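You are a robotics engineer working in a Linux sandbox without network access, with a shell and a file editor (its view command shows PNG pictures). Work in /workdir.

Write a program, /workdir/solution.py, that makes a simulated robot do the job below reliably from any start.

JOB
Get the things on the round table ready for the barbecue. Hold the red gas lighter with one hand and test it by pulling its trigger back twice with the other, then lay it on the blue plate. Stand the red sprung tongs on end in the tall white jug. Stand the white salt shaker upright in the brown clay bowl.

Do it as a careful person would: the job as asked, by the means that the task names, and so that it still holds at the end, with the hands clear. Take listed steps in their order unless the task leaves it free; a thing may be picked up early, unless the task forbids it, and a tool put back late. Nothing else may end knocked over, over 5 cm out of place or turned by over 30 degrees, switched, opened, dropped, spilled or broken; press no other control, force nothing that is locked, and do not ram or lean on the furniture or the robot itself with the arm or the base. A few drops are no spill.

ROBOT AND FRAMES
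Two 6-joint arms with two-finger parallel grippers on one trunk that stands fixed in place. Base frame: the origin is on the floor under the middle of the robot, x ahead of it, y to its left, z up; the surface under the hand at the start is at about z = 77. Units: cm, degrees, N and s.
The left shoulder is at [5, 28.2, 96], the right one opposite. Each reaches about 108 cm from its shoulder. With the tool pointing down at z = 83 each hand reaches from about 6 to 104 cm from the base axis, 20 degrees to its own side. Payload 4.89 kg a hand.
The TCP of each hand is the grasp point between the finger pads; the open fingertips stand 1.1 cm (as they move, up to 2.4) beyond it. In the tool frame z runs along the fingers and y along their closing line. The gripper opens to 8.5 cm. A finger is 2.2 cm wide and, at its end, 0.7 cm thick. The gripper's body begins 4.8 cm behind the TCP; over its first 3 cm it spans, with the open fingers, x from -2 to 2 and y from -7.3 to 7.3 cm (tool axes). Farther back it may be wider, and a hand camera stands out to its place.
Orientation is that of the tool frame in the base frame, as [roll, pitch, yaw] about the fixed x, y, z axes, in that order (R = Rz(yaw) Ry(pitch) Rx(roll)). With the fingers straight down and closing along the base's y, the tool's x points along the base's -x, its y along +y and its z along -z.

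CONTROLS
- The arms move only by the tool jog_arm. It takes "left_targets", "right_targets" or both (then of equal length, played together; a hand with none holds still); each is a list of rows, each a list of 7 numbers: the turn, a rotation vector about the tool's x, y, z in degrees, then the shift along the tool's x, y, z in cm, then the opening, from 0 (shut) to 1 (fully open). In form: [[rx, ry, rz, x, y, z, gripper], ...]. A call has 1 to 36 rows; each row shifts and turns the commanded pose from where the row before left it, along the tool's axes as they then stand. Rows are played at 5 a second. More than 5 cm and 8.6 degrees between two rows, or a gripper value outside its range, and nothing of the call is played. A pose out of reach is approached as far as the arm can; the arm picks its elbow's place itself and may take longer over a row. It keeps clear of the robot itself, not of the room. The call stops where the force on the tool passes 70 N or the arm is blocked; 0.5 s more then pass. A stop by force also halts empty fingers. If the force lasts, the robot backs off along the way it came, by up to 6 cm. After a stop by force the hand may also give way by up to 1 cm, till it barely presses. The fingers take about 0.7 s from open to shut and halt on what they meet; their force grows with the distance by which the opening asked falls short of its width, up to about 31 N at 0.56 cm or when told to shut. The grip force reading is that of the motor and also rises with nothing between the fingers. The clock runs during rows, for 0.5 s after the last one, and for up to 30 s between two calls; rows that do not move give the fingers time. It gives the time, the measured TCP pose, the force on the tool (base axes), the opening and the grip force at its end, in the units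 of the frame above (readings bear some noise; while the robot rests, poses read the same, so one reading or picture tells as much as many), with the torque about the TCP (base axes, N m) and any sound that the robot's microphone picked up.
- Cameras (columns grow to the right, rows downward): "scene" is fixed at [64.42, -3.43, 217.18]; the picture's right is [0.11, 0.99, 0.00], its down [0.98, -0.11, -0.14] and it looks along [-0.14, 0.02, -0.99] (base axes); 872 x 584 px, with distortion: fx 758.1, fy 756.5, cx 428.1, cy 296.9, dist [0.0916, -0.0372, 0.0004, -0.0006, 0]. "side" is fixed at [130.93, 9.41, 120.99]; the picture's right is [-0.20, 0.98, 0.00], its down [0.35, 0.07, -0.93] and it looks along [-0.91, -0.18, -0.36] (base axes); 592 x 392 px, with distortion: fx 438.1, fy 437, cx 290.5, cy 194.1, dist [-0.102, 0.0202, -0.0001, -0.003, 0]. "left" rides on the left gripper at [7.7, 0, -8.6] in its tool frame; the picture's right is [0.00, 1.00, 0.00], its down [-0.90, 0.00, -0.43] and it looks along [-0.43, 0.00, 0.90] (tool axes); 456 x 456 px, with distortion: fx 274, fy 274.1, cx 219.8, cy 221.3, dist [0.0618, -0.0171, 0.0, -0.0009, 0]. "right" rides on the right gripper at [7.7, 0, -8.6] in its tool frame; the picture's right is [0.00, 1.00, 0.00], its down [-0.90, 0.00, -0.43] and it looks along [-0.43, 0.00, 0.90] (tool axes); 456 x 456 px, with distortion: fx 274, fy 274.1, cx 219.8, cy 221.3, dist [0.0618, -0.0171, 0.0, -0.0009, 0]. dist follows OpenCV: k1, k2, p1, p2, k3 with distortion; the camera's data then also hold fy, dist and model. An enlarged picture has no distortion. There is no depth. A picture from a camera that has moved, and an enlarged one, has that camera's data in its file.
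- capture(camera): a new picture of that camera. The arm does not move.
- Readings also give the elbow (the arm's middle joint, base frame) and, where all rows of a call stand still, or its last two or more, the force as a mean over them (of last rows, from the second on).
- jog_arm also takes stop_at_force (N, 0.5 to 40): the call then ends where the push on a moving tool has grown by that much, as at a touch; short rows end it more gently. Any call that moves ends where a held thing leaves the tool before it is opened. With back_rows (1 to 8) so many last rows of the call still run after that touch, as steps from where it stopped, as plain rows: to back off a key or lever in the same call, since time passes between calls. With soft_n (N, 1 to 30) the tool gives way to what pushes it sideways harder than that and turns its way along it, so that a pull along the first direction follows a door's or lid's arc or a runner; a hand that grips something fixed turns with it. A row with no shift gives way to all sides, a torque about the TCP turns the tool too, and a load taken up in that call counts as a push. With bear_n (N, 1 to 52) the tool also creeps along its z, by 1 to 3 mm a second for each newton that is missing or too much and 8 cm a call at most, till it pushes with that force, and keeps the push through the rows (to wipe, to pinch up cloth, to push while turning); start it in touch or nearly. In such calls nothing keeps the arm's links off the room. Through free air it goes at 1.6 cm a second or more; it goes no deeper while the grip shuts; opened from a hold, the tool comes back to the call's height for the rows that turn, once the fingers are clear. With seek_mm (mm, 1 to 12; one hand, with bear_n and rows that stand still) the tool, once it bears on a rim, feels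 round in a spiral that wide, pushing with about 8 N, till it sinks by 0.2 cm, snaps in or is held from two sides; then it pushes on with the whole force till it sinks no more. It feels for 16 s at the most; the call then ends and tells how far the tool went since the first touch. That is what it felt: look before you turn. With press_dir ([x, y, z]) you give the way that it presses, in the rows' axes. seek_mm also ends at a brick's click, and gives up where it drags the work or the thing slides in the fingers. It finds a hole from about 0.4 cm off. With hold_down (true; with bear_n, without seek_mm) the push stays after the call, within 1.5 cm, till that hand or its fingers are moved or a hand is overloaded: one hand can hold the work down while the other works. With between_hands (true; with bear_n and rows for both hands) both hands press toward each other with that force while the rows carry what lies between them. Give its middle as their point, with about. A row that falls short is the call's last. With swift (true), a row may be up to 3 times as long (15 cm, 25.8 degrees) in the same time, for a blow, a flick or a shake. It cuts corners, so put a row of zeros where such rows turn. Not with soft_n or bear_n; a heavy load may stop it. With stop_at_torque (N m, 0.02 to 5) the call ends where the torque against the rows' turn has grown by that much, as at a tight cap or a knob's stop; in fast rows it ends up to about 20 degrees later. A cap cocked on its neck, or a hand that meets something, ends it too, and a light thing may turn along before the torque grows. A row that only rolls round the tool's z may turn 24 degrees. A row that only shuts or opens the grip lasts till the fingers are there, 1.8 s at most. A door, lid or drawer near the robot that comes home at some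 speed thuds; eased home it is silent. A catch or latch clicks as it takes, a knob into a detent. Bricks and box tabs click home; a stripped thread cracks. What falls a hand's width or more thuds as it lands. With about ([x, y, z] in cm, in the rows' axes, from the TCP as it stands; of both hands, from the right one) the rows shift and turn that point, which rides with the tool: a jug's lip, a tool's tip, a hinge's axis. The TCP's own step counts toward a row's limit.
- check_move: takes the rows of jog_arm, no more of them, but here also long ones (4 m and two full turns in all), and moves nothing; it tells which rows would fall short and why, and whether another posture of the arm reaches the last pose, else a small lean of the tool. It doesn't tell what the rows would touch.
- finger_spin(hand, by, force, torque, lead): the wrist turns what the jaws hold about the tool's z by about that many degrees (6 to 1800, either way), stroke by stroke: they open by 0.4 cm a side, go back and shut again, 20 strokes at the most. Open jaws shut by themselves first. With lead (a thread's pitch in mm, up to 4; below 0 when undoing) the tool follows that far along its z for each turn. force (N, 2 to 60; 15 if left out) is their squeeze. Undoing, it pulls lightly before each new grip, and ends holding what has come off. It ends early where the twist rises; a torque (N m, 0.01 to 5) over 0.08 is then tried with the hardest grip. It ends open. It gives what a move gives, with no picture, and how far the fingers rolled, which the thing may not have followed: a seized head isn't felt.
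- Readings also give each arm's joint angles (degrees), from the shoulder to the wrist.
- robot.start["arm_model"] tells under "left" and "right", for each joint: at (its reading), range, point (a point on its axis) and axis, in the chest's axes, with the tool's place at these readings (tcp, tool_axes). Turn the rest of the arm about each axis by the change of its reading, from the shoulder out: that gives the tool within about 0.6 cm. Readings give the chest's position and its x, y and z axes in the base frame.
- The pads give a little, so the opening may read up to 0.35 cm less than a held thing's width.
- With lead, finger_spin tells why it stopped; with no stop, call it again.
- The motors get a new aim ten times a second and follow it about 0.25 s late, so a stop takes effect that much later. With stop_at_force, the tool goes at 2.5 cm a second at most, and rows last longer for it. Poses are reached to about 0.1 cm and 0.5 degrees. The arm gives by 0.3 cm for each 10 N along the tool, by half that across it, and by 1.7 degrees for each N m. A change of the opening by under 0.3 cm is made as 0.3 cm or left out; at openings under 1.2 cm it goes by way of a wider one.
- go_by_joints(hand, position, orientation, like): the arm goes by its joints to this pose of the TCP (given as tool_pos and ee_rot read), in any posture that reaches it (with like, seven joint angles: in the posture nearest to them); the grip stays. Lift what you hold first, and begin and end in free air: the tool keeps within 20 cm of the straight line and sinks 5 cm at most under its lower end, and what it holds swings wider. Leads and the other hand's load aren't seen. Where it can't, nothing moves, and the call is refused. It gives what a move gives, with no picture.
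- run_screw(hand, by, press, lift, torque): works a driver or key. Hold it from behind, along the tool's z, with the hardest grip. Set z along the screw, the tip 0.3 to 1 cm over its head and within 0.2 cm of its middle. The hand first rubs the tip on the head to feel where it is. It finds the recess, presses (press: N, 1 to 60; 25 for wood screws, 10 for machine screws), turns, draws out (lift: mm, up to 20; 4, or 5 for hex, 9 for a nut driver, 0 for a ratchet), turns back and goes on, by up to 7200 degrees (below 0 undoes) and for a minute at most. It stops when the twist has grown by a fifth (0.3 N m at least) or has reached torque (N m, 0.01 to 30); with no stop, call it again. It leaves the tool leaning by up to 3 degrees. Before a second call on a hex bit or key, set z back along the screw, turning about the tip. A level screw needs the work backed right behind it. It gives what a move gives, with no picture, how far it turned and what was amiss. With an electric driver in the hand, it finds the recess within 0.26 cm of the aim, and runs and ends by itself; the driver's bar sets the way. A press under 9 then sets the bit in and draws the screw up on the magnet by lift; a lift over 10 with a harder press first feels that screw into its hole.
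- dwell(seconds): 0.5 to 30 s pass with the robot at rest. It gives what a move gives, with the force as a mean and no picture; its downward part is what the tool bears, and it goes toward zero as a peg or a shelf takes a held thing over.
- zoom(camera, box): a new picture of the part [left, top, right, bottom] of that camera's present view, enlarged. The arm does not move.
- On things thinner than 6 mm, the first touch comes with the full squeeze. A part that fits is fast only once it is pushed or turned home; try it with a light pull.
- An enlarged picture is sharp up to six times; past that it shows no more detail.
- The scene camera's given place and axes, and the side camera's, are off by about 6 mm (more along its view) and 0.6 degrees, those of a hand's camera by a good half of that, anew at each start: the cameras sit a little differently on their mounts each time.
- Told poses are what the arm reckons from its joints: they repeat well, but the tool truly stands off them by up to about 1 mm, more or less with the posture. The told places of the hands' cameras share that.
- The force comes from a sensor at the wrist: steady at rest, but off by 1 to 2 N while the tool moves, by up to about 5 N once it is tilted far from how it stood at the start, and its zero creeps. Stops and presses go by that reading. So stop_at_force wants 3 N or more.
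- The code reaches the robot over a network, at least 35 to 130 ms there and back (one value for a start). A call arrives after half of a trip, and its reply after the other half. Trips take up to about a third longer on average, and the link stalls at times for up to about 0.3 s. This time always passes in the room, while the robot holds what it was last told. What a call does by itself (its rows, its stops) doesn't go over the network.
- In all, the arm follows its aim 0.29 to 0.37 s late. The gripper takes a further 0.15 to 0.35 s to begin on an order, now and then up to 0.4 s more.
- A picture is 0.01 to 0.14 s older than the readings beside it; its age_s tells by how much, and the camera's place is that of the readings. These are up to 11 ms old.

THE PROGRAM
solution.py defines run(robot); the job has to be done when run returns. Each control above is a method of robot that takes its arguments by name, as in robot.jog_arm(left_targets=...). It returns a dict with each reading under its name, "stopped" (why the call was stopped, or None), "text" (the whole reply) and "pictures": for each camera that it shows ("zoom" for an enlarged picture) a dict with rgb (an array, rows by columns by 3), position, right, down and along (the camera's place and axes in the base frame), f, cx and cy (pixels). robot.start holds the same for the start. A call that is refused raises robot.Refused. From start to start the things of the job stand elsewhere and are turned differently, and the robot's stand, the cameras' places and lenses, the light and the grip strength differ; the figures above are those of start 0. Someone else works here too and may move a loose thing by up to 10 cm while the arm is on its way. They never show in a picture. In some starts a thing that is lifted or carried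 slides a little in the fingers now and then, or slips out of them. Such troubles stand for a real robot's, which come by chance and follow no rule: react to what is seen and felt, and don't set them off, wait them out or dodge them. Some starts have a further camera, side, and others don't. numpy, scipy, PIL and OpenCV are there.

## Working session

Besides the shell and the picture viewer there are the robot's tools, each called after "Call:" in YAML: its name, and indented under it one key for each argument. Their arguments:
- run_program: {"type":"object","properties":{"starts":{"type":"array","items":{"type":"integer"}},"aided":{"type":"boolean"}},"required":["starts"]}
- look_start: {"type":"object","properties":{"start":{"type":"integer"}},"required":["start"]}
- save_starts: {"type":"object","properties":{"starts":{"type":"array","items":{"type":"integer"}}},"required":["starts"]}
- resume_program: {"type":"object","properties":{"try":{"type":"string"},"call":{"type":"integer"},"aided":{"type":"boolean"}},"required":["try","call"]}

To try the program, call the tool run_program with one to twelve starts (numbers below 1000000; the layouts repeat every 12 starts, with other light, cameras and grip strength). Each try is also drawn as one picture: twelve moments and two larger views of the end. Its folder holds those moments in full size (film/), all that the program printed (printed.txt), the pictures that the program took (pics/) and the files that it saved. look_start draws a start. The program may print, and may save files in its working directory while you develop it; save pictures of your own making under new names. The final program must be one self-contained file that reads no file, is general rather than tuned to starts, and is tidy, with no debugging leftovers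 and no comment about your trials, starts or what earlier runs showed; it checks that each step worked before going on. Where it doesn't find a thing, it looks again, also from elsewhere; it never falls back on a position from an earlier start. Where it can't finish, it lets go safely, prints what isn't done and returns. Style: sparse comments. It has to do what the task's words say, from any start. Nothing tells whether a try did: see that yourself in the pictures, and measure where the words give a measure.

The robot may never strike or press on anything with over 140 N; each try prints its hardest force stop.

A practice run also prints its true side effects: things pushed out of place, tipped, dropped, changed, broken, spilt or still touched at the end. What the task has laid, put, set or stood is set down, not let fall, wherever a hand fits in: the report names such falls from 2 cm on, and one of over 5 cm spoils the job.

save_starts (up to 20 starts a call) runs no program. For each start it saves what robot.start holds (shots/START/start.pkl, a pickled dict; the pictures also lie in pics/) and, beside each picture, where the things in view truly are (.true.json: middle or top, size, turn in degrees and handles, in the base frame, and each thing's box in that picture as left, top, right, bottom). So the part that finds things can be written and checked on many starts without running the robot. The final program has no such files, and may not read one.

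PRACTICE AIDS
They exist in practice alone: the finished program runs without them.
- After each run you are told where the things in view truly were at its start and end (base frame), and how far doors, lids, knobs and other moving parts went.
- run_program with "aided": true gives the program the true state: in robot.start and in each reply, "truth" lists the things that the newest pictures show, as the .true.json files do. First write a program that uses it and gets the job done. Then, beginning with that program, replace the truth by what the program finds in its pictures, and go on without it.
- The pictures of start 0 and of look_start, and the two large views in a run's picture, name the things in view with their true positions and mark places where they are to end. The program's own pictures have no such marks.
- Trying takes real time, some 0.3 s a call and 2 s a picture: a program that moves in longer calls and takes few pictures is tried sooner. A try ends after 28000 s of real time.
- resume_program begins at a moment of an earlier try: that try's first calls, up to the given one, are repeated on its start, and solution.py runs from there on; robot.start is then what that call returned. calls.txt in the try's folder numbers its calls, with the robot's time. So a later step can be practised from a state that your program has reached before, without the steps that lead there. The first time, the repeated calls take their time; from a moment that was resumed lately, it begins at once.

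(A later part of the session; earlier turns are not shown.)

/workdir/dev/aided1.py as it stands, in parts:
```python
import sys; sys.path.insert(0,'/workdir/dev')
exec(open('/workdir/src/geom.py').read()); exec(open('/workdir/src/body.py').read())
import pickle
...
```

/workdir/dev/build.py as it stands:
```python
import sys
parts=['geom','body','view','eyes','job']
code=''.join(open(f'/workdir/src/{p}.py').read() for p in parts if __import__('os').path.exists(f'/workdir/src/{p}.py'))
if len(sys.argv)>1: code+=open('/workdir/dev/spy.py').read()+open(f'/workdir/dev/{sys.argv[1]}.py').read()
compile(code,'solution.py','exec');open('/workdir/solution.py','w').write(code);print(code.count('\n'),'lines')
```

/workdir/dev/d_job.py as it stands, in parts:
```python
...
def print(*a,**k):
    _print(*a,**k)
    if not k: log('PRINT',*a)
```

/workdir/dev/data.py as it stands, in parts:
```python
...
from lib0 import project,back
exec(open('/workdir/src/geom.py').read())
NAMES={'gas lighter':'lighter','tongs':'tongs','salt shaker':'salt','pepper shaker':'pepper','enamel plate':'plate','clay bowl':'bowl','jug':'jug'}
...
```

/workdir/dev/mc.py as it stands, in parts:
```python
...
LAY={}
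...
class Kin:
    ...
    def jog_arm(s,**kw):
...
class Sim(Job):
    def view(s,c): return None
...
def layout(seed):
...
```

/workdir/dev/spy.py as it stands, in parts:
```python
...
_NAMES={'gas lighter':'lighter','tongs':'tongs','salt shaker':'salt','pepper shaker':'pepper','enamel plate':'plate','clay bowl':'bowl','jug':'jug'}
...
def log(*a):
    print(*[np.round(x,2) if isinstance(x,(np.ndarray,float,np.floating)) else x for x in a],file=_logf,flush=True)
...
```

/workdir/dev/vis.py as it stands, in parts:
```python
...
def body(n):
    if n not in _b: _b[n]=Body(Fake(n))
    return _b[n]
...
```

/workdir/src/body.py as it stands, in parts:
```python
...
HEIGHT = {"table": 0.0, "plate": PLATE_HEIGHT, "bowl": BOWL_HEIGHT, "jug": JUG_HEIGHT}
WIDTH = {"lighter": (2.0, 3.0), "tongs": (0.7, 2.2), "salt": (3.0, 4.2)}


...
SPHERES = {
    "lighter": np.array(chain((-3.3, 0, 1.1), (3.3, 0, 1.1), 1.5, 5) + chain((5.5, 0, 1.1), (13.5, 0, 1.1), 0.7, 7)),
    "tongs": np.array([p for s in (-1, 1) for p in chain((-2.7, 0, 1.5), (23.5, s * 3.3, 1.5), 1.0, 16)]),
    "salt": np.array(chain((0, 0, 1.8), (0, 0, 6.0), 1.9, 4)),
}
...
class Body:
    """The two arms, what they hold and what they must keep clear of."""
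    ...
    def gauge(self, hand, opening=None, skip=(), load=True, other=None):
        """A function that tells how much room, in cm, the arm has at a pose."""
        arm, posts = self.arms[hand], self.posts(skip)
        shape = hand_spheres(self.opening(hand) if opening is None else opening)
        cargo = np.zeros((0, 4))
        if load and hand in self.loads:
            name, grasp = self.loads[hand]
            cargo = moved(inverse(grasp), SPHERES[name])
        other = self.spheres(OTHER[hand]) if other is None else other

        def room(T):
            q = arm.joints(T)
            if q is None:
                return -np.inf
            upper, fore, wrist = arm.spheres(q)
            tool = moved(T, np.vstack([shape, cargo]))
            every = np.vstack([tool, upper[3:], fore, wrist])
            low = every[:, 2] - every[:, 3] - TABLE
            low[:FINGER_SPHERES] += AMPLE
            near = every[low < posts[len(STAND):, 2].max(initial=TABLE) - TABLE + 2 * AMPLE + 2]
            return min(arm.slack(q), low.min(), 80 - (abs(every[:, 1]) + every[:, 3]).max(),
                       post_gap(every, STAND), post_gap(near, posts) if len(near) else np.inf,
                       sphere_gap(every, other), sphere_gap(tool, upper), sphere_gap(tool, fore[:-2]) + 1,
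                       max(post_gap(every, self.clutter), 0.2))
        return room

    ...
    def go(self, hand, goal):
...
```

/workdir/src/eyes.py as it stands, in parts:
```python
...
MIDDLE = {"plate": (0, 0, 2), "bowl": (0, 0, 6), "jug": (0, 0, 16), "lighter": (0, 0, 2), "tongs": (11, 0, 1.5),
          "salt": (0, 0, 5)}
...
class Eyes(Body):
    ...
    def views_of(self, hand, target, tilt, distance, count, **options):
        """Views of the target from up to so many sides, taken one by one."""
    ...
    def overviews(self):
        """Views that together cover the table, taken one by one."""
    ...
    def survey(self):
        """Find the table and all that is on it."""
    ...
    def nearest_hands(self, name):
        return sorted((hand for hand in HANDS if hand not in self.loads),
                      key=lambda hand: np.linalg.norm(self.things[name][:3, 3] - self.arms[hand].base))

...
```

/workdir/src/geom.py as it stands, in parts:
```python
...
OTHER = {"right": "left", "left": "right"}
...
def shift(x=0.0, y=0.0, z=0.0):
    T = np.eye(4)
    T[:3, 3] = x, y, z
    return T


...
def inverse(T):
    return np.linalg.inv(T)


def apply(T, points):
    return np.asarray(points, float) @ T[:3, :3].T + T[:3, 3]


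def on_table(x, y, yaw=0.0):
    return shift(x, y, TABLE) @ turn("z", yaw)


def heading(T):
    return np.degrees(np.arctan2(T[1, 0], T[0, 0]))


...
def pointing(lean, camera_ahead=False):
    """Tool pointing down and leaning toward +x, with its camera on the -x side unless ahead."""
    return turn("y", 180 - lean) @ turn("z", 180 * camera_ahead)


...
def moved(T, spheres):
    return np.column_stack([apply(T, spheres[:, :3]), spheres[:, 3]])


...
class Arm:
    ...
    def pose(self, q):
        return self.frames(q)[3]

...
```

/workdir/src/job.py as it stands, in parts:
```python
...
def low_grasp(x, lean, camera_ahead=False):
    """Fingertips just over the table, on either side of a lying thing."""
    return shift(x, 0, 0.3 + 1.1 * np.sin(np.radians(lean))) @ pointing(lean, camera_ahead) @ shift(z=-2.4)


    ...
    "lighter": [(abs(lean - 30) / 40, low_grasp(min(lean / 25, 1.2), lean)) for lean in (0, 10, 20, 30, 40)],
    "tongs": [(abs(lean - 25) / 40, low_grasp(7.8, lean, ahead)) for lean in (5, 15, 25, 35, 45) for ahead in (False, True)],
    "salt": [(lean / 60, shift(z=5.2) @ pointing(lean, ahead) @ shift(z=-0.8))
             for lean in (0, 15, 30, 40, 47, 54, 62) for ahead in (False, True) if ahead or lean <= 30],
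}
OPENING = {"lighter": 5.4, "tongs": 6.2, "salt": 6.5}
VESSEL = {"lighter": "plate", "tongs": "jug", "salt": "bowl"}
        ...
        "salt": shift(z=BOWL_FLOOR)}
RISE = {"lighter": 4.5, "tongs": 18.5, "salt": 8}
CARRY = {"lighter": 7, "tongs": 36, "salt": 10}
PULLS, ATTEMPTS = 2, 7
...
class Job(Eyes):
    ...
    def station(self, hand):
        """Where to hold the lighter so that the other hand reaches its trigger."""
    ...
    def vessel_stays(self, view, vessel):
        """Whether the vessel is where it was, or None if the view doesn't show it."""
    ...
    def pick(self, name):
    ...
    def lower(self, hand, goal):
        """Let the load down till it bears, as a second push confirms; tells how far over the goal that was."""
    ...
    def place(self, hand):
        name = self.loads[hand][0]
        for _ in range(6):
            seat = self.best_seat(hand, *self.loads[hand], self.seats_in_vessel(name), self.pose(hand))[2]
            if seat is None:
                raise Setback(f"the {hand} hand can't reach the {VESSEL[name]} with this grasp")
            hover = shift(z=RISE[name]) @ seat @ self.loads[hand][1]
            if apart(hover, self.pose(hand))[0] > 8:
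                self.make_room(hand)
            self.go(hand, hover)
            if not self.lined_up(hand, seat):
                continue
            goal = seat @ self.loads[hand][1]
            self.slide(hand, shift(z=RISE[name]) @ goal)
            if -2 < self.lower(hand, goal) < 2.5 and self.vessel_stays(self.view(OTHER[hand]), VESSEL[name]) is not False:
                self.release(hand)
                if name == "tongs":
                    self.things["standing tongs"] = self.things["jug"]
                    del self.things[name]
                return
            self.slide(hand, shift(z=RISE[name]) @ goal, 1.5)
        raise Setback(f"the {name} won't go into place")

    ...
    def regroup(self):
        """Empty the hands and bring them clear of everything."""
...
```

```bash
cd /workdir && cp -r src src_v015 && python3 - <<'E'
import re
def sub(f,a,b,n=1):
    s=open(f).read();assert s.count(a)>=1,(f,a);assert n==0 or s.count(a)==n,(f,a,s.count(a));open(f,'w').write(s.replace(a,b))
g,b,j='src/geom.py','src/body.py','src/job.py'
sub(g,'''WIDTH = {"lighter": (2.0, 3.0), "tongs": (0.7, 2.2), "salt": (3.0, 4.2)}
''','''WIDTH = {"lighter": (1.8, 3.0), "tongs": (0.7, 2.2), "salt": (3.0, 4.2)}
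SAG = {"lighter": 1.0, "tongs": 3.5, "salt": 3.5}  # how far a load may slide down in the fingers and still be held
''')
sub(b,'''        cargo = np.zeros((0, 4))
        if load and hand in self.loads:
            name, grasp = self.loads[hand]
            cargo = moved(inverse(grasp), SPHERES[name])
''','''        cargo, sag = np.zeros((0, 4)), 0
        if load and hand in self.loads:
            name, grasp = self.loads[hand]
            cargo, sag = moved(inverse(grasp), SPHERES[name]), SAG[name]
''')
sub(b,'''every = np.vstack([tool, upper[3:], fore, wrist])''','''every = np.vstack([tool, tool[len(shape):] - (0, 0, sag, 0), upper[3:], fore, wrist])''')
sub(j,'''    "tongs": [(abs(lean - 25) / 40, low_grasp(7.8, lean, ahead)) for lean in (5, 15, 25, 35, 45) for ahead in (False, True)],
    "salt": [(lean / 60, shift(z=5.2) @ pointing(lean, ahead) @ shift(z=-0.8))
             for lean in (0, 15, 30, 40, 47, 54, 62) for ahead in (False, True) if ahead or lean <= 30],
''','''    "tongs": [(abs(lean - 25) / 40 + (7.8 - x) / 2, low_grasp(x, lean, ahead))
              for x in (7.8, 4.5) for lean in (5, 15, 25, 35, 45) for ahead in (False, True)],
    "salt": [(lean / 60 + (z - 4.2) / 3, shift(z=z) @ pointing(lean, ahead) @ shift(z=-0.8)) for z in (4.2, 5.2)
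             for lean in (0, 15, 30, 40, 47, 54, 62) for ahead in (False, True) if ahead or lean <= 30],
''')
sub(j,'''RISE = {"lighter": 4.5, "tongs": 18.5, "salt": 8}
CARRY = {"lighter": 7, "tongs": 36, "salt": 10}''','''RISE = {"lighter": 4.5, "tongs": 22, "salt": 11}
CARRY = {"lighter": 7, "tongs": 38, "salt": 12}''')
sub(j,'''            if -2 < self.lower(hand, goal) < 2.5 and self.vessel_stays(self.view(OTHER[hand]), VESSEL[name]) is not False:
''','''            seated = -2 < self.lower(hand, goal) < SAG[name] + 1.5
            if seated and self.vessel_stays(self.view(OTHER[hand]), VESSEL[name]) is not False:
''')
E
(python3 dev/mc.py 0 60 > /tmp/mc1.txt 2>&1 &) ; python3 dev/mc.py 60 120 > /tmp/mc2.txt 2>&1; sleep 20; cat /tmp/mc1.txt /tmp/mc2.txt | wc -l; cat /tmp/mc1.txt /tmp/mc2.txt | awk '{ if ($0 ~ /FAIL|CRASH/ || length($0)>70) print substr($0,1,230)}'
```

```text
120
18 lay 6 ['salt', 'bowl'] FAIL [True, True, False] rows 601 cpu 5 neither hand can get at the salt. neither hand can get at the salt. neither hand can get at the salt. neither hand can get at the salt. neither hand can get at the 
41 lay 5 ['plate', 'jug'] FAIL [True, False, True] rows 489 cpu 7 neither hand can get at the tongs. neither hand can get at the tongs. neither hand can get at the tongs. neither hand can get at the tongs. neither hand can get at 
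63 lay 3 ['salt', 'plate'] FAIL [True, True, False] rows 614 cpu 5 neither hand can get at the salt. neither hand can get at the salt. neither hand can get at the salt. neither hand can get at the salt. neither hand can get at the
87 lay 3 ['jug', 'plate'] FAIL [True, True, False] rows 615 cpu 6 neither hand can get at the salt. neither hand can get at the salt. neither hand can get at the salt. neither hand can get at the salt. neither hand can get at the 
112 lay 4 ['lighter', 'jug'] FAIL [True, False, True] rows 1342 cpu 9 the right hand can't reach the jug with this grasp. the left hand can't reach the jug with this grasp. the right hand can't reach the jug with this grasp. the rTraceback (most recent call last):
  File "<stdin>", line 5, in <module>
  File "<stdin>", line 3, in sub
AssertionError: ('src/geom.py', 'WIDTH = {"lighter": (2.0, 3.0), "tongs": (0.7, 2.2), "salt": (3.0, 4.2)}\n')
```

```bash
cd /workdir && cat > dev/ed.py <<'E'
import glob
def sub(a,b,n=1):
    fs=[f for f in glob.glob('/workdir/src/*.py') if a in open(f).read()];assert len(fs)==1,(fs,a)
    s=open(fs[0]).read();assert n==0 or s.count(a)==n,(a,s.count(a));open(fs[0],'w').write(s.replace(a,b))
E
python3 - <<'E' && cat /tmp/mc1.txt /tmp/mc2.txt > /tmp/mc_base.txt && ( (python3 dev/mc.py 0 60 > /tmp/mc1.txt 2>&1 &) ; python3 dev/mc.py 60 120 > /tmp/mc2.txt 2>&1; sleep 20; cat /tmp/mc1.txt /tmp/mc2.txt | wc -l; cat /tmp/mc1.txt /tmp/mc2.txt | awk '{ if ($0 ~ /FAIL|CRASH/ || length($0)>70) print substr($0,1,170)}')
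exec(open('dev/ed.py').read())
sub('''WIDTH = {"lighter": (2.0, 3.0), "tongs": (0.7, 2.2), "salt": (3.0, 4.2)}
''','''WIDTH = {"lighter": (1.8, 3.0), "tongs": (0.7, 2.2), "salt": (3.0, 4.2)}
SAG = {"lighter": 1.0, "tongs": 3.5, "salt": 3.5}  # how far a load may slide down in the fingers and still be held
''')
sub('''        cargo = np.zeros((0, 4))
        if load and hand in self.loads:
            name, grasp = self.loads[hand]
            cargo = moved(inverse(grasp), SPHERES[name])
''','''        cargo, sag = np.zeros((0, 4)), 0
        if load and hand in self.loads:
            name, grasp = self.loads[hand]
            cargo, sag = moved(inverse(grasp), SPHERES[name]), SAG[name]
''')
sub('''every = np.vstack([tool, upper[3:], fore, wrist])''','''every = np.vstack([tool, tool[len(shape):] - (0, 0, sag, 0), upper[3:], fore, wrist])''')
sub('''    "tongs": [(abs(lean - 25) / 40, low_grasp(7.8, lean, ahead)) for lean in (5, 15, 25, 35, 45) for ahead in (False, True)],
    "salt": [(lean / 60, shift(z=5.2) @ pointing(lean, ahead) @ shift(z=-0.8))
             for lean in (0, 15, 30, 40, 47, 54, 62) for ahead in (False, True) if ahead or lean <= 30],
''','''    "tongs": [(abs(lean - 25) / 40 + (7.8 - x) / 2, low_grasp(x, lean, ahead))
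              for x in (7.8, 4.5) for lean in (5, 15, 25, 35, 45) for ahead in (False, True)],
    "salt": [(lean / 60 + (z - 4.2) / 3, shift(z=z) @ pointing(lean, ahead) @ shift(z=-0.8)) for z in (4.2, 5.2)
             for lean in (0, 15, 30, 40, 47, 54, 62) for ahead in (False, True) if ahead or lean <= 30],
''')
sub('''RISE = {"lighter": 4.5, "tongs": 18.5, "salt": 8}
CARRY = {"lighter": 7, "tongs": 36, "salt": 10}''','''RISE = {"lighter": 4.5, "tongs": 22, "salt": 11}
CARRY = {"lighter": 7, "tongs": 38, "salt": 12}''')
sub('''            if -2 < self.lower(hand, goal) < 2.5 and self.vessel_stays(self.view(OTHER[hand]), VESSEL[name]) is not False:
''','''            seated = -2 < self.lower(hand, goal) < SAG[name] + 1.5
            if seated and self.vessel_stays(self.view(OTHER[hand]), VESSEL[name]) is not False:
''')
E
```

```text
120
4 lay 4 ['plate', 'jug'] FAIL [True, False, True] rows 1362 cpu 13 the right hand can't reach the jug with this grasp. the left hand can't reach the jug with this grasp. 
18 lay 6 ['salt', 'bowl'] FAIL [True, True, False] rows 603 cpu 5 neither hand can get at the salt. neither hand can get at the salt. neither hand can get at the salt. ne
63 lay 3 ['salt', 'plate'] FAIL [True, True, False] rows 617 cpu 6 neither hand can get at the salt. neither hand can get at the salt. neither hand can get at the salt. n
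87 lay 3 ['jug', 'plate'] FAIL [True, True, False] rows 620 cpu 6 neither hand can get at the salt. neither hand can get at the salt. neither hand can get at the salt. ne
112 lay 4 ['lighter', 'jug'] FAIL [True, False, True] rows 1359 cpu 13 the right hand can't reach the jug with this grasp. the left hand can't reach the jug with this gra
```

```bash
cd /workdir && cat > /tmp/t.py <<'E'
__name__='x'
exec(open('/workdir/dev/mc.py').read())
for n in range(12):
    th=LAY[n][0];print(n,{k:(T[:2,3].round().astype(int).tolist()) for k,T in th.items() if k in('jug','tongs','salt','bowl','plate','lighter')})
for seed in (4,112,18,63,87):
    n,things,clutter,table,note=layout(seed);print(seed,note,{k:(*T[:2,3].round().astype(int).tolist(),round(heading(T))) for k,T in things.items() if k in('jug','tongs','salt','bowl','pepper')})
E
python3 /tmp/t.py
```

```text
0 {'plate': [52, -29], 'bowl': [63, 6], 'jug': [53, 30], 'lighter': [39, -6], 'tongs': [46, 19], 'salt': [82, -14]}
1 {'plate': [50, -25], 'bowl': [81, -7], 'jug': [56, 47], 'lighter': [40, 3], 'tongs': [80, 9], 'salt': [96, -14]}
2 {'plate': [58, -31], 'bowl': [90, -14], 'jug': [72, 27], 'lighter': [50, -13], 'tongs': [59, 5], 'salt': [97, 6]}
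3 {'plate': [80, -11], 'bowl': [85, 30], 'jug': [47, 49], 'lighter': [55, 7], 'tongs': [48, 18], 'salt': [101, 57]}
4 {'plate': [49, -24], 'bowl': [92, -28], 'jug': [99, 2], 'lighter': [38, -7], 'tongs': [58, -5], 'salt': [99, -50]}
5 {'plate': [49, -23], 'bowl': [74, -10], 'jug': [57, 28], 'lighter': [44, 1], 'tongs': [66, 15], 'salt': [73, 6]}
6 {'plate': [51, -22], 'bowl': [76, -6], 'jug': [56, 8], 'lighter': [43, -3], 'tongs': [45, 9], 'salt': [106, 14]}
7 {'plate': [49, -28], 'bowl': [76, -15], 'jug': [62, 24], 'lighter': [39, 0], 'tongs': [57, 13], 'salt': [104, -11]}
8 {'plate': [53, -28], 'bowl': [68, -4], 'jug': [66, 22], 'lighter': [42, -6], 'tongs': [49, 34], 'salt': [105, -5]}
9 {'plate': [61, -22], 'bowl': [90, 0], 'jug': [60, 35], 'lighter': [40, -12], 'tongs': [54, 23], 'salt': [104, 4]}
10 {'plate': [51, -25], 'bowl': [85, -27], 'jug': [95, 9], 'lighter': [49, 4], 'tongs': [74, 21], 'salt': [111, -58]}
11 {'plate': [59, -27], 'bowl': [76, -1], 'jug': [67, 32], 'lighter': [47, 5], 'tongs': [38, 25], 'salt': [100, -5]}
4 ['plate', 'jug'] {'bowl': (92, -28, 0), 'jug': (105, 1, 61), 'tongs': (58, -5, -33), 'salt': (99, -50, 0), 'pepper': (108, -43, 0)}
112 ['lighter', 'jug'] {'bowl': (92, -28, 0), 'jug': (107, 5, 56), 'tongs': (58, -5, -33), 'salt': (99, -50, 0), 'pepper': (108, -43, 0)}
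18 ['salt', 'bowl'] {'bowl': (71, -1, 2), 'jug': (56, 8, 84), 'tongs': (45, 9, 95), 'salt': (107, 10, 0), 'pepper': (101, 7, 0)}
63 ['salt', 'plate'] {'bowl': (85, 30, 0), 'jug': (47, 49, 48), 'tongs': (48, 18, -132), 'salt': (104, 64, 0), 'pepper': (97, 49, 0)}
87 ['jug', 'plate'] {'bowl': (85, 30, 0), 'jug': (50, 55, 36), 'tongs': (48, 18, -132), 'salt': (101, 57, 0), 'pepper': (97, 49, 0)}
```

```bash
cd /workdir && cat > dev/drop.py <<'E'


# practice harness: let the load go at a random row of the carry
_rng=np.random.default_rng();_left={};_dropped=set();DROP=('lighter','tongs','salt')
_jog=Body.jog
def _jog2(s,hand,rows,**o):
    name=s.loads[hand][0] if hand in s.loads else None
    if name in DROP and name not in _dropped:
        _left.setdefault(name,int(_rng.integers(3,{'lighter':28,'tongs':36,'salt':22}[name])))
        if len(rows)>_left[name] or o.get('stop_at_force'):
            k=0 if o.get('stop_at_force') else _left[name];_dropped.add(name)
            rest=[] if o.get('stop_at_force') else rows[k:k+3]
            rows=(rows[:k]+[r[:6]+[1.0] for r in rest]+[[0,0,0,0,0,0,1.0]]*2)[-36:]
            s.now=s.robot.jog_arm(**{hand+'_targets':rows})
            log('DROP',name,'tcp',s.pose(hand)[:3,3].round())
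            _l=s.loads.pop(hand);s.now=s.robot.jog_arm(**{hand+'_targets':[[0,0,0,0,0,0,0.0]]});s.loads[hand]=_l
            return _jog(s,hand,[[0,0,0,0,0,0,0.0]])
        _left[name]-=len(rows)
    return _jog(s,hand,rows,**o)
Body.jog=_jog2
E
cat dev/drop.py > dev/d_drop.py; cat >> dev/d_drop.py <<'E'
def run(robot):
    job=Job(robot);job.survey();spy=job.robot
    for name in VESSEL:
        try:
            hand=job.pick(name)
            if name=='lighter': job.go(hand,job.station(hand))
            job.place(hand)
        except Setback as e: print(e)
        job.regroup();job.view('scene')
        key=[k for k,v in _NAMES.items() if v==name][0];t=spy.truth[key]
        log('LANDED',name,t['centre'],'yaw',t['yaw'],'tilt',t['tilt'],t['foot_top_z'],spy.truth['lighter trigger'] if name=='lighter' else '')
        c=np.array(t['centre'],float)
        if c[2]<70: continue
        job.things[name]=on_table(*c[:2],t['yaw'])@shift({'lighter':-4.75,'tongs':-11.4}.get(name,0))
        try:
            hand=job.nearest_hands(name)[0];mid=apply(job.things[name],MIDDLE[name]*np.array([1,1,.4]))
            for v in job.views_of(hand,mid,33 if name=='salt' else 12,35,2,skip=[name]): pass
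            sides=[(t['yaw']+a+b,abs(b)/60) for a in(90,-90) for b in (0,-30,30)]
            for v in job.views_of(hand,mid,40,30,2,bearings=sides,skip=[name]): pass
            job.regroup()
            if name=='salt':
                for v in job.overviews(): pass
        except Setback as e: print(e)
    job.regroup()
E
cat dev/d_job.py; python3 dev/build.py d_drop
```

```text
def _lean(g): return round(float(np.degrees(np.arccos(np.clip(-g[2,2],-1,1)))))
_trace(Job,'plan',lambda s,a,r:(r[0],_lean(r[1]),'ahead' if r[1][2,0]>0 else 'behind'))
_trace(Job,'station',lambda s,a,r:r[:3,3].round())
_trace(Job,'still_there',lambda s,a,r:(r,s.robot.errors([a[1]])))
_trace(Job,'refit',lambda s,a,r:(r,_lean(s.loads[a[0]][1]),s.loads[a[0]][1][:3,3].round(2)))
_trace(Job,'vessel_stays',lambda s,a,r:(r,s.robot.errors([a[1]])))
_trace(Job,'lined_up',lambda s,a,r:r)
_trace(Job,'lower',lambda s,a,r:(round(r,2),s.now[a[0]+'_force']))
_trace(Job,'in_place',lambda s,a,r:r)
for _m in ('pick','test','place','put_aside','regroup','release'): _trace(Job,_m)
def _wrap(name,fmt):
    f=globals()[name]
    def g(*a,**k):
        r=f(*a,**k);log('  ',name,fmt(a,r));return r
    globals()[name]=g
_wrap('fit_held',lambda a,r:(a[1],round(r[0],2),np.round(apart(r[1],a[2]),1)))
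_bs=Job.best_seat
def _best_seat(s,hand,name,grasp,seats,start):
    r=_bs(s,hand,name,grasp,seats,start)
    if hand in s.loads: log('   seat',np.round(r[:2],2),None if r[2] is None else s.arms[hand].joints(r[2]@grasp).round())
    return r
Job.best_seat=_best_seat
_ji=Job.__init__
def _init(s,robot):
    spy=Spy(robot);_ji(s,spy);spy.body=s
Job.__init__=_init
_print=print
def print(*a,**k):
    _print(*a,**k)
    if not k: log('PRINT',*a)
1353 lines
```

Call:
run_program:
  starts: [32,33,34,35,36,37,38,39,40,41,42,43]
  aided: true

```text
start 32: the program crashed; ended at 88 s after 40 calls; force stops 0; side effects: gas lighter was let fall 4 cm into its place; picture: runs/016_start32/film.png
truly, at the start (base frame, cm): gas lighter middle [47.3, -6.3, 78.1], turned -13.0 degrees; lighter trigger middle [44.6, -5.7, 79.6], slid to -0.0 (shut 0.0, open 0.4); enamel plate middle [52.9, -28.3, 78.1], turned 76.0 degrees; tongs middle [52.5, 23.0, 78.5], turned -81.0 degrees; jug top [65.5, 21.7, 77.4], turned -26.0 degrees; salt shaker middle [105.3, -5.0, 80.8], turned -136.0 degrees; clay bowl middle [67.8, -4.0, 80.1], turned 0.0 degrees; jug middle [67.4, 20.8, 85.0], turned -26.0 degrees; tea sachet middle [85.7, 21.8, 80.1], turned 110.0 degrees; tea sachet middle [89.0, 23.0, 80.1], turned 110.0 degrees; sachet box middle [89.0, 23.0, 79.7], turned 20.0 degrees; tea sachet middle [92.3, 24.2, 80.1], turned 110.0 degrees
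truly, at the end (base frame, cm): gas lighter middle [45.3, -5.7, 78.1], turned 72.0 degrees; lighter trigger middle [44.5, -8.3, 79.6], slid to -0.0 (shut 0.0, open 0.4); enamel plate middle [52.9, -28.3, 78.1], turned 76.0 degrees; tongs middle [52.5, 23.0, 78.5], turned -81.0 degrees; jug top [65.5, 21.7, 77.4], turned -26.0 degrees; salt shaker middle [105.3, -5.0, 80.8], turned -136.0 degrees; clay bowl middle [67.8, -4.0, 80.1], turned 0.0 degrees
truly, parts that move: lighter trigger slides from 0 (shut) to 4 (open) mm: -0 at the start, -0 to -0 on the way, -0 at the end
the lighter slipped out of the right hand
Traceback (most recent call last):
  File "solution.py", line 1339, in run
    key=[k for k,v in _NAMES.items() if v==name][0];t=spy.truth[key]
                                                      ~~~~~~~~~^^^^^
TypeError: 'function' object is not subscriptable

start 33: the program crashed; ended at 91 s after 41 calls; force stops 0; side effects: lighter was dropped, not set down; gas lighter was let fall 6 cm into its place; picture: runs/016_start33/film.png
truly, at the start (base frame, cm): gas lighter middle [41.8, -7.5, 78.1], turned 68.0 degrees; lighter trigger middle [40.8, -10.1, 79.6], slid to -0.0 (shut 0.0, open 0.4); enamel plate middle [60.4, -21.4, 78.1], turned 99.0 degrees; tongs middle [59.6, 13.3, 78.5], turned -65.0 degrees; salt shaker middle [103.4, 4.5, 80.8], turned 174.0 degrees; clay bowl middle [90.2, -0.1, 80.1], turned -66.0 degrees; jug middle [60.5, 37.4, 85.0], turned 81.0 degrees; tea sachet middle [90.7, 21.8, 80.1], turned 110.0 degrees; tea sachet middle [94.0, 23.0, 80.1], turned 110.0 degrees; sachet box middle [94.0, 23.0, 79.7], turned 20.0 degrees; tea sachet middle [97.3, 24.2, 80.1], turned 110.0 degrees
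truly, at the end (base frame, cm): gas lighter middle [43.1, -11.7, 78.3], turned 68.0 degrees; lighter trigger middle [43.4, -14.8, 78.3], slid to -0.0 (shut 0.0, open 0.4); enamel plate middle [60.4, -21.4, 78.1], turned 99.0 degrees; tongs middle [59.6, 13.3, 78.5], turned -65.0 degrees; salt shaker middle [103.4, 4.5, 80.8], turned 174.0 degrees; clay bowl middle [90.2, -0.1, 80.1], turned -66.0 degrees; jug middle [60.5, 37.4, 85.0], turned 81.0 degrees
truly, parts that move: lighter trigger slides from 0 (shut) to 4 (open) mm: -0 at the start, -0 to -0 on the way, -0 at the end
the lighter slipped out of the right hand
Traceback (most recent call last):
  File "solution.py", line 1339, in run
    key=[k for k,v in _NAMES.items() if v==name][0];t=spy.truth[key]
                                                      ~~~~~~~~~^^^^^
TypeError: 'function' object is not subscriptable

start 34: the program crashed; ended at 94 s after 41 calls; force stops 0; side effects: gas lighter was let fall 4 cm into its place; picture: runs/016_start34/film.png
truly, at the start (base frame, cm): gas lighter middle [44.7, 1.6, 78.1], turned -152.0 degrees; lighter trigger middle [47.1, 2.9, 79.6], slid to -0.0 (shut 0.0, open 0.4); enamel plate middle [51.1, -25.3, 78.1], turned -137.0 degrees; tongs middle [63.8, 16.3, 78.5], turned -166.0 degrees; salt shaker middle [110.8, -57.1, 80.8], turned -79.0 degrees; clay bowl middle [85.0, -27.3, 80.1], turned -53.0 degrees
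truly, at the end (base frame, cm): gas lighter middle [47.9, -1.6, 78.1], turned -135.0 degrees; lighter trigger middle [49.8, 0.4, 79.6], slid to -0.0 (shut 0.0, open 0.4); enamel plate middle [51.1, -25.3, 78.1], turned -137.0 degrees; tongs middle [63.8, 16.3, 78.5], turned -166.0 degrees; salt shaker middle [110.8, -57.1, 80.8], turned -79.0 degrees; clay bowl middle [85.0, -27.3, 80.1], turned -53.0 degrees
truly, parts that move: lighter trigger slides from 0 (shut) to 4 (open) mm: -0 at the start, -0 to -0 on the way, -0 at the end
the lighter slipped out of the left hand
Traceback (most recent call last):
  File "solution.py", line 1339, in run
    key=[k for k,v in _NAMES.items() if v==name][0];t=spy.truth[key]
                                                      ~~~~~~~~~^^^^^
TypeError: 'function' object is not subscriptable

start 35: the program crashed; ended at 98 s after 43 calls; force stops 0; side effects: gas lighter was let fall 5 cm into its place; picture: runs/016_start35/film.png
truly, at the start (base frame, cm): gas lighter middle [50.3, 1.8, 78.1], turned -53.0 degrees; lighter trigger middle [48.6, 4.0, 79.6], slid to -0.0 (shut 0.0, open 0.4); enamel plate middle [58.6, -26.7, 78.1], turned 11.0 degrees; tongs middle [39.9, 14.6, 78.5], turned -90.0 degrees; jug top [66.7, 32.2, 77.4], turned -62.0 degrees; salt shaker middle [99.3, -4.4, 80.8], turned 91.0 degrees; clay bowl middle [76.5, -1.1, 80.1], turned 37.0 degrees; jug middle [67.7, 30.3, 85.0], turned -62.0 degrees; tea sachet middle [85.7, 16.8, 80.1], turned 110.0 degrees; tea sachet middle [89.0, 18.0, 80.1], turned 110.0 degrees; sachet box middle [89.0, 18.0, 79.7], turned 20.0 degrees; tea sachet middle [92.3, 19.2, 80.1], turned 110.0 degrees
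truly, at the end (base frame, cm): gas lighter middle [58.8, -20.3, 79.6], turned -102.0 degrees; lighter trigger middle [59.4, -17.9, 81.5], slid to -0.0 (shut 0.0, open 0.4); enamel plate middle [58.6, -26.7, 78.1], turned 11.0 degrees; tongs middle [39.9, 14.6, 78.5], turned -90.0 degrees; jug top [66.7, 32.2, 77.4], turned -62.0 degrees; salt shaker middle [99.3, -4.4, 80.8], turned 91.0 degrees; clay bowl middle [76.5, -1.1, 80.1], turned 37.0 degrees; jug middle [67.7, 30.3, 85.0], turned -62.0 degrees
truly, parts that move: lighter trigger slides from 0 (shut) to 4 (open) mm: -0 at the start, -0 to -0 on the way, -0 at the end
the lighter slipped out of the left hand
Traceback (most recent call last):
  File "solution.py", line 1339, in run
    key=[k for k,v in _NAMES.items() if v==name][0];t=spy.truth[key]
                                                      ~~~~~~~~~^^^^^
TypeError: 'function' object is not subscriptable

start 36: the program crashed; ended at 95 s after 40 calls; force stops 0; side effects: lighter was dropped, not set down; gas lighter was let fall 7 cm into its place; picture: runs/016_start36/film.png
truly, at the start (base frame, cm): gas lighter middle [34.1, -5.0, 78.1], turned 173.0 degrees; lighter trigger middle [36.8, -5.4, 79.6], slid to -0.0 (shut 0.0, open 0.4); enamel plate middle [52.6, -29.0, 78.1], turned -167.0 degrees; tongs middle [38.1, 11.2, 78.5], turned -146.0 degrees; jug top [53.3, 29.8, 77.4], turned 159.0 degrees; salt shaker middle [81.8, -14.0, 80.8], turned -100.0 degrees; clay bowl middle [62.8, 6.6, 80.1], turned 69.0 degrees; jug middle [51.3, 30.6, 85.0], turned 159.0 degrees; tea sachet middle [85.7, 21.8, 80.1], turned 110.0 degrees; tea sachet middle [89.0, 23.0, 80.1], turned 110.0 degrees; sachet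 box middle [89.0, 23.0, 79.7], turned 20.0 degrees; tea sachet middle [92.3, 24.2, 80.1], turned 110.0 degrees
truly, at the end (base frame, cm): gas lighter middle [47.3, -5.6, 78.1], turned 85.0 degrees; lighter trigger middle [47.1, -8.4, 79.6], slid to -0.0 (shut 0.0, open 0.4); enamel plate middle [52.6, -29.0, 78.1], turned -167.0 degrees; tongs middle [38.1, 11.2, 78.5], turned -146.0 degrees; jug top [53.3, 29.8, 77.4], turned 159.0 degrees; salt shaker middle [81.8, -14.0, 80.8], turned -100.0 degrees; clay bowl middle [62.8, 6.6, 80.1], turned 69.0 degrees; jug middle [51.3, 30.6, 85.0], turned 159.0 degrees
truly, parts that move: lighter trigger slides from 0 (shut) to 4 (open) mm: -0 at the start, -0 to -0 on the way, -0 at the end
the lighter slipped out of the right hand
Traceback (most recent call last):
  File "solution.py", line 1339, in run
    key=[k for k,v in _NAMES.items() if v==name][0];t=spy.truth[key]
                                                      ~~~~~~~~~^^^^^
TypeError: 'function' object is not subscriptable

start 37: the program crashed; ended at 89 s after 40 calls; force stops 0; side effects: lighter was dropped, not set down; gas lighter was let fall 5 cm into its place; picture: runs/016_start37/film.png
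truly, at the start (base frame, cm): gas lighter middle [44.0, 1.3, 78.1], turned -19.0 degrees; lighter trigger middle [41.4, 2.2, 79.6], slid to -0.0 (shut 0.0, open 0.4); enamel plate middle [49.4, -24.8, 78.1], turned -65.0 degrees; tongs middle [68.5, 10.2, 78.5], turned 167.0 degrees; salt shaker middle [96.1, -14.3, 80.8], turned 133.0 degrees; clay bowl middle [81.1, -6.6, 80.1], turned 80.0 degrees; jug middle [55.4, 45.0, 85.0], turned -100.0 degrees; tea sachet middle [85.7, 21.8, 80.1], turned 110.0 degrees; tea sachet middle [89.0, 23.0, 80.1], turned 110.0 degrees; sachet box middle [89.0, 23.0, 79.7], turned 20.0 degrees; tea sachet middle [92.3, 24.2, 80.1], turned 110.0 degrees
truly, at the end (base frame, cm): gas lighter middle [45.0, 2.6, 78.1], turned 14.0 degrees; lighter trigger middle [42.3, 1.9, 79.6], slid to -0.0 (shut 0.0, open 0.4); enamel plate middle [49.4, -24.8, 78.1], turned -65.0 degrees; tongs middle [68.5, 10.2, 78.5], turned 167.0 degrees; salt shaker middle [96.1, -14.3, 80.8], turned 133.0 degrees; clay bowl middle [81.1, -6.6, 80.1], turned 80.0 degrees; jug middle [55.4, 45.0, 85.0], turned -100.0 degrees
truly, parts that move: lighter trigger slides from 0 (shut) to 4 (open) mm: -0 at the start, -0 to -0 on the way, -0 at the end
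the lighter slipped out of the right hand
Traceback (most recent call last):
  File "solution.py", line 1339, in run
    key=[k for k,v in _NAMES.items() if v==name][0];t=spy.truth[key]
                                                      ~~~~~~~~~^^^^^
TypeError: 'function' object is not subscriptable

start 38: the program crashed; ended at 92 s after 40 calls; force stops 0; side effects: lighter was dropped, not set down; gas lighter was let fall 6 cm into its place; picture: runs/016_start38/film.png
truly, at the start (base frame, cm): gas lighter middle [44.8, -12.5, 78.1], turned 175.0 degrees; lighter trigger middle [47.5, -12.7, 79.6], slid to -0.0 (shut 0.0, open 0.4); enamel plate middle [58.2, -30.8, 78.1], turned -168.0 degrees; tongs middle [69.8, 6.8, 78.5], turned 3.0 degrees; salt shaker middle [96.9, 6.1, 80.8], turned -53.0 degrees; clay bowl middle [90.5, -13.3, 80.1], turned -157.0 degrees; jug middle [69.7, 25.7, 85.0], turned -151.0 degrees
truly, at the end (base frame, cm): gas lighter middle [53.9, -5.6, 78.3], turned 106.0 degrees; lighter trigger middle [56.1, -7.8, 78.3], slid to -0.0 (shut 0.0, open 0.4); enamel plate middle [58.2, -30.8, 78.1], turned -168.0 degrees; tongs middle [69.8, 6.8, 78.5], turned 3.0 degrees; salt shaker middle [96.9, 6.1, 80.8], turned -53.0 degrees; clay bowl middle [90.5, -13.3, 80.1], turned -157.0 degrees
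truly, parts that move: lighter trigger slides from 0 (shut) to 4 (open) mm: -0 at the start, -0 to -0 on the way, -0 at the end
the lighter slipped out of the right hand
Traceback (most recent call last):
  File "solution.py", line 1339, in run
    key=[k for k,v in _NAMES.items() if v==name][0];t=spy.truth[key]
                                                      ~~~~~~~~~^^^^^
TypeError: 'function' object is not subscriptable

start 39: the program crashed; ended at 86 s after 34 calls; force stops 0; side effects: none; picture: runs/016_start39/film.png
truly, at the start (base frame, cm): gas lighter middle [51.4, 4.8, 78.1], turned -147.0 degrees; lighter trigger middle [53.7, 6.3, 79.6], slid to -0.0 (shut 0.0, open 0.4); enamel plate middle [80.4, -12.1, 78.1], turned -17.0 degrees; tongs middle [41.7, 8.4, 78.5], turned -131.0 degrees; jug top [47.1, 49.1, 77.4], turned 49.0 degrees; salt shaker middle [101.7, 57.3, 80.8], turned 80.0 degrees; clay bowl middle [85.4, 30.5, 80.1], turned 116.0 degrees; jug middle [48.5, 50.7, 85.0], turned 49.0 degrees; tea sachet middle [69.9, 44.2, 80.1], turned 155.0 degrees; tea sachet middle [71.4, 47.4, 80.1], turned 155.0 degrees; tea sachet middle [72.9, 50.5, 80.1], turned 155.0 degrees; sachet box middle [71.4, 47.4, 79.7], turned 65.0 degrees; sugar jar middle [83.5, 58.0, 83.0], turned 45.0 degrees
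truly, at the end (base frame, cm): gas lighter middle [44.6, -0.8, 78.1], turned -147.0 degrees; lighter trigger middle [46.9, 0.7, 79.6], slid to -0.0 (shut 0.0, open 0.4); enamel plate middle [80.4, -12.1, 78.1], turned -17.0 degrees; tongs middle [41.7, 8.4, 78.5], turned -131.0 degrees; salt shaker middle [101.7, 57.3, 80.8], turned 80.0 degrees; clay bowl middle [85.4, 30.5, 80.1], turned 116.0 degrees; jug middle [48.5, 50.7, 85.0], turned 49.0 degrees
truly, parts that move: lighter trigger slides from 0 (shut) to 4 (open) mm: -0 at the start, -0 to -0 on the way, -0 at the end
lost sight of the lighter on the way there
Traceback (most recent call last):
  File "solution.py", line 1339, in run
    key=[k for k,v in _NAMES.items() if v==name][0];t=spy.truth[key]
                                                      ~~~~~~~~~^^^^^
TypeError: 'function' object is not subscriptable

start 40: the program crashed; ended at 91 s after 41 calls; force stops 0; side effects: gas lighter was let fall 5 cm into its place; picture: runs/016_start40/film.png
truly, at the start (base frame, cm): gas lighter middle [41.6, -5.0, 78.1], turned 25.0 degrees; lighter trigger middle [39.1, -6.2, 79.6], slid to -0.0 (shut 0.0, open 0.4); enamel plate middle [49.4, -24.7, 78.1], turned 56.0 degrees; tongs middle [68.4, -9.7, 78.5], turned -33.0 degrees; jug top [98.9, 2.1, 77.4], turned 47.0 degrees; salt shaker middle [99.1, -49.4, 80.8], turned -107.0 degrees; clay bowl middle [91.6, -28.1, 80.1], turned -110.0 degrees
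truly, at the end (base frame, cm): gas lighter middle [46.9, -18.1, 79.4], turned 66.0 degrees; lighter trigger middle [44.5, -20.0, 79.2], slid to -0.0 (shut 0.0, open 0.4); enamel plate middle [49.4, -24.7, 78.1], turned 56.0 degrees; tongs middle [68.4, -9.7, 78.5], turned -33.0 degrees; salt shaker middle [99.1, -49.4, 80.8], turned -107.0 degrees; clay bowl middle [91.6, -28.1, 80.1], turned -110.0 degrees
truly, parts that move: lighter trigger slides from 0 (shut) to 4 (open) mm: -0 at the start, -0 to -0 on the way, -0 at the end
the lighter slipped out of the right hand
Traceback (most recent call last):
  File "solution.py", line 1339, in run
    key=[k for k,v in _NAMES.items() if v==name][0];t=spy.truth[key]
                                                      ~~~~~~~~~^^^^^
TypeError: 'function' object is not subscriptable

start 41: the program crashed; ended at 99 s after 42 calls; force stops 0; side effects: lighter was dropped, not set down; gas lighter was let fall 5 cm into its place; picture: runs/016_start41/film.png
truly, at the start (base frame, cm): gas lighter middle [39.0, -0.3, 78.1], turned -159.0 degrees; lighter trigger middle [41.6, 0.7, 79.6], slid to -0.0 (shut 0.0, open 0.4); enamel plate middle [49.0, -23.0, 78.1], turned 0.0 degrees; tongs middle [55.0, 11.4, 78.5], turned -171.0 degrees; jug top [56.6, 27.5, 77.4], turned 126.0 degrees; salt shaker middle [73.1, 6.0, 80.8], turned 8.0 degrees; clay bowl middle [73.7, -9.4, 80.1], turned -128.0 degrees; jug middle [55.3, 29.2, 85.0], turned 126.0 degrees; tea sachet middle [90.7, 21.8, 80.1], turned 110.0 degrees
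truly, at the end (base frame, cm): gas lighter middle [49.0, -22.4, 79.2], turned -104.0 degrees; lighter trigger middle [49.8, -19.9, 80.9], slid to -0.0 (shut 0.0, open 0.4); enamel plate middle [49.0, -23.0, 78.1], turned 0.0 degrees; tongs middle [55.0, 11.4, 78.5], turned -171.0 degrees; jug top [56.6, 27.5, 77.4], turned 126.0 degrees; salt shaker middle [73.1, 6.0, 80.8], turned 8.0 degrees; clay bowl middle [73.7, -9.4, 80.1], turned -128.0 degrees; jug middle [55.3, 29.2, 85.0], turned 126.0 degrees
truly, parts that move: lighter trigger slides from 0 (shut) to 4 (open) mm: -0 at the start, -0 to -0 on the way, -0 at the end
the lighter slipped out of the left hand
Traceback (most recent call last):
  File "solution.py", line 1339, in run
    key=[k for k,v in _NAMES.items() if v==name][0];t=spy.truth[key]
                                                      ~~~~~~~~~^^^^^
TypeError: 'function' object is not subscriptable

start 42: the program crashed; ended at 91 s after 39 calls; force stops 0; side effects: lighter was dropped, not set down; gas lighter was let fall 19 cm into its place; picture: runs/016_start42/film.png
truly, at the start (base frame, cm): gas lighter middle [48.2, -2.3, 78.1], turned 4.0 degrees; lighter trigger middle [45.5, -2.5, 79.6], slid to -0.0 (shut 0.0, open 0.4); enamel plate middle [51.0, -22.0, 78.1], turned 0.0 degrees; tongs middle [42.5, 20.2, 78.5], turned 95.0 degrees; jug top [55.6, 8.0, 77.4], turned 81.0 degrees; salt shaker middle [106.7, 14.6, 80.8], turned 66.0 degrees; clay bowl middle [76.1, -6.0, 80.1], turned 176.0 degrees; jug middle [55.9, 10.1, 85.0], turned 81.0 degrees; tea sachet middle [85.7, 26.8, 80.1], turned 110.0 degrees; tea sachet middle [89.0, 28.0, 80.1], turned 110.0 degrees; sachet box middle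 [89.0, 28.0, 79.7], turned 20.0 degrees; tea sachet middle [92.3, 29.2, 80.1], turned 110.0 degrees; pepper shaker middle [101.0, 7.0, 80.8], turned 0.0 degrees; sugar jar middle [105.0, 27.0, 83.0], turned 0.0 degrees
truly, at the end (base frame, cm): gas lighter middle [49.9, -7.0, 78.3], turned -3.0 degrees; lighter trigger middle [47.1, -8.3, 78.3], slid to -0.0 (shut 0.0, open 0.4); enamel plate middle [51.0, -22.0, 78.1], turned 0.0 degrees; tongs middle [42.5, 20.2, 78.5], turned 95.0 degrees; jug top [55.6, 8.0, 77.4], turned 81.0 degrees; salt shaker middle [106.7, 14.6, 80.8], turned 66.0 degrees; clay bowl middle [76.1, -6.0, 80.1], turned 176.0 degrees
truly, parts that move: lighter trigger slides from 0 (shut) to 4 (open) mm: -0 at the start, -0 to -0 on the way, -0 at the end
the lighter slipped out of the right hand
Traceback (most recent call last):
  File "solution.py", line 1339, in run
    key=[k for k,v in _NAMES.items() if v==name][0];t=spy.truth[key]
                                                      ~~~~~~~~~^^^^^
TypeError: 'function' object is not subscriptable

start 43: the program crashed; ended at 94 s after 40 calls; force stops 0; side effects: gas lighter was let fall 4 cm into its place; picture: runs/016_start43/film.png
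truly, at the start (base frame, cm): gas lighter middle [44.0, -0.6, 78.1], turned -7.0 degrees; lighter trigger middle [41.3, -0.2, 79.6], slid to -0.0 (shut 0.0, open 0.4); enamel plate middle [48.4, -27.5, 78.1], turned -20.0 degrees; tongs middle [45.3, 11.7, 78.5], turned -180.0 degrees; salt shaker middle [103.6, -11.5, 80.8], turned -140.0 degrees; clay bowl middle [76.2, -14.4, 80.1], turned -24.0 degrees; jug middle [63.8, 22.7, 85.0], turned -19.0 degrees
truly, at the end (base frame, cm): gas lighter middle [39.3, 5.3, 79.3], turned 65.0 degrees; lighter trigger middle [38.3, 3.0, 77.5], slid to -0.0 (shut 0.0, open 0.4); enamel plate middle [48.4, -27.5, 78.1], turned -20.0 degrees; tongs middle [45.3, 11.7, 78.5], turned -180.0 degrees; salt shaker middle [103.6, -11.5, 80.8], turned -140.0 degrees; clay bowl middle [76.2, -14.4, 80.1], turned -24.0 degrees; jug middle [63.8, 22.7, 85.0], turned -19.0 degrees
truly, parts that move: lighter trigger slides from 0 (shut) to 4 (open) mm: -0 at the start, -0 to -0 on the way, -0 at the end
the lighter slipped out of the right hand
Traceback (most recent call last):
  File "solution.py", line 1339, in run
    key=[k for k,v in _NAMES.items() if v==name][0];t=spy.truth[key]
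                                                      ~~~~~~~~~^^^^^
TypeError: 'function' object is not subscriptable
```

```bash
cd /workdir && python3 - <<'E'
s=open('dev/d_drop.py').read()
s=open('dev/d_job.py').read()+s.replace("for name in VESSEL:","for name in ('salt','tongs','lighter'):")
open('dev/d_drop.py','w').write(s)
E
python3 dev/build.py d_drop
```

```text
1383 lines
```

Call:
run_program:
  starts: [32]
  aided: true

```text
start 32: the program ran to its end; ended at 221 s after 128 calls; force stops 0; side effects: salt shaker tipped; salt shaker was dropped, not set down; lighter was dropped, not set down; gas lighter was let fall 6 cm into its place; salt shaker was let fall 13 cm into its place; picture: runs/017_start32/film.png
truly, at the start (base frame, cm): gas lighter middle [47.3, -6.3, 78.1], turned -13.0 degrees; lighter trigger middle [44.6, -5.7, 79.6], slid to -0.0 (shut 0.0, open 0.4); enamel plate middle [52.9, -28.3, 78.1], turned 76.0 degrees; tongs middle [52.5, 23.0, 78.5], turned -81.0 degrees; jug top [65.5, 21.7, 77.4], turned -26.0 degrees; salt shaker middle [105.3, -5.0, 80.8], turned -136.0 degrees; clay bowl middle [67.8, -4.0, 80.1], turned 0.0 degrees; jug middle [67.4, 20.8, 85.0], turned -26.0 degrees; tea sachet middle [85.7, 21.8, 80.1], turned 110.0 degrees; tea sachet middle [89.0, 23.0, 80.1], turned 110.0 degrees; sachet box middle [89.0, 23.0, 79.7], turned 20.0 degrees; tea sachet middle [92.3, 24.2, 80.1], turned 110.0 degrees
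truly, at the end (base frame, cm): gas lighter middle [41.4, -11.8, 79.2], turned 70.0 degrees; lighter trigger middle [40.5, -14.2, 77.4], slid to -0.0 (shut 0.0, open 0.4); enamel plate middle [52.9, -28.3, 78.1], turned 76.0 degrees; tongs middle [45.0, 22.3, 78.5], turned -51.0 degrees; jug top [65.5, 21.7, 77.4], turned -26.0 degrees; salt shaker middle [98.8, -3.0, 78.9], turned -74.0 degrees; clay bowl middle [67.8, -4.0, 80.1], turned 0.0 degrees
truly, parts that move: lighter trigger slides from 0 (shut) to 4 (open) mm: -0 at the start, -0 to -0 on the way, -0 at the end
the salt slipped out of the right hand
lost sight of the tongs on the way there
the lighter slipped out of the right hand
```

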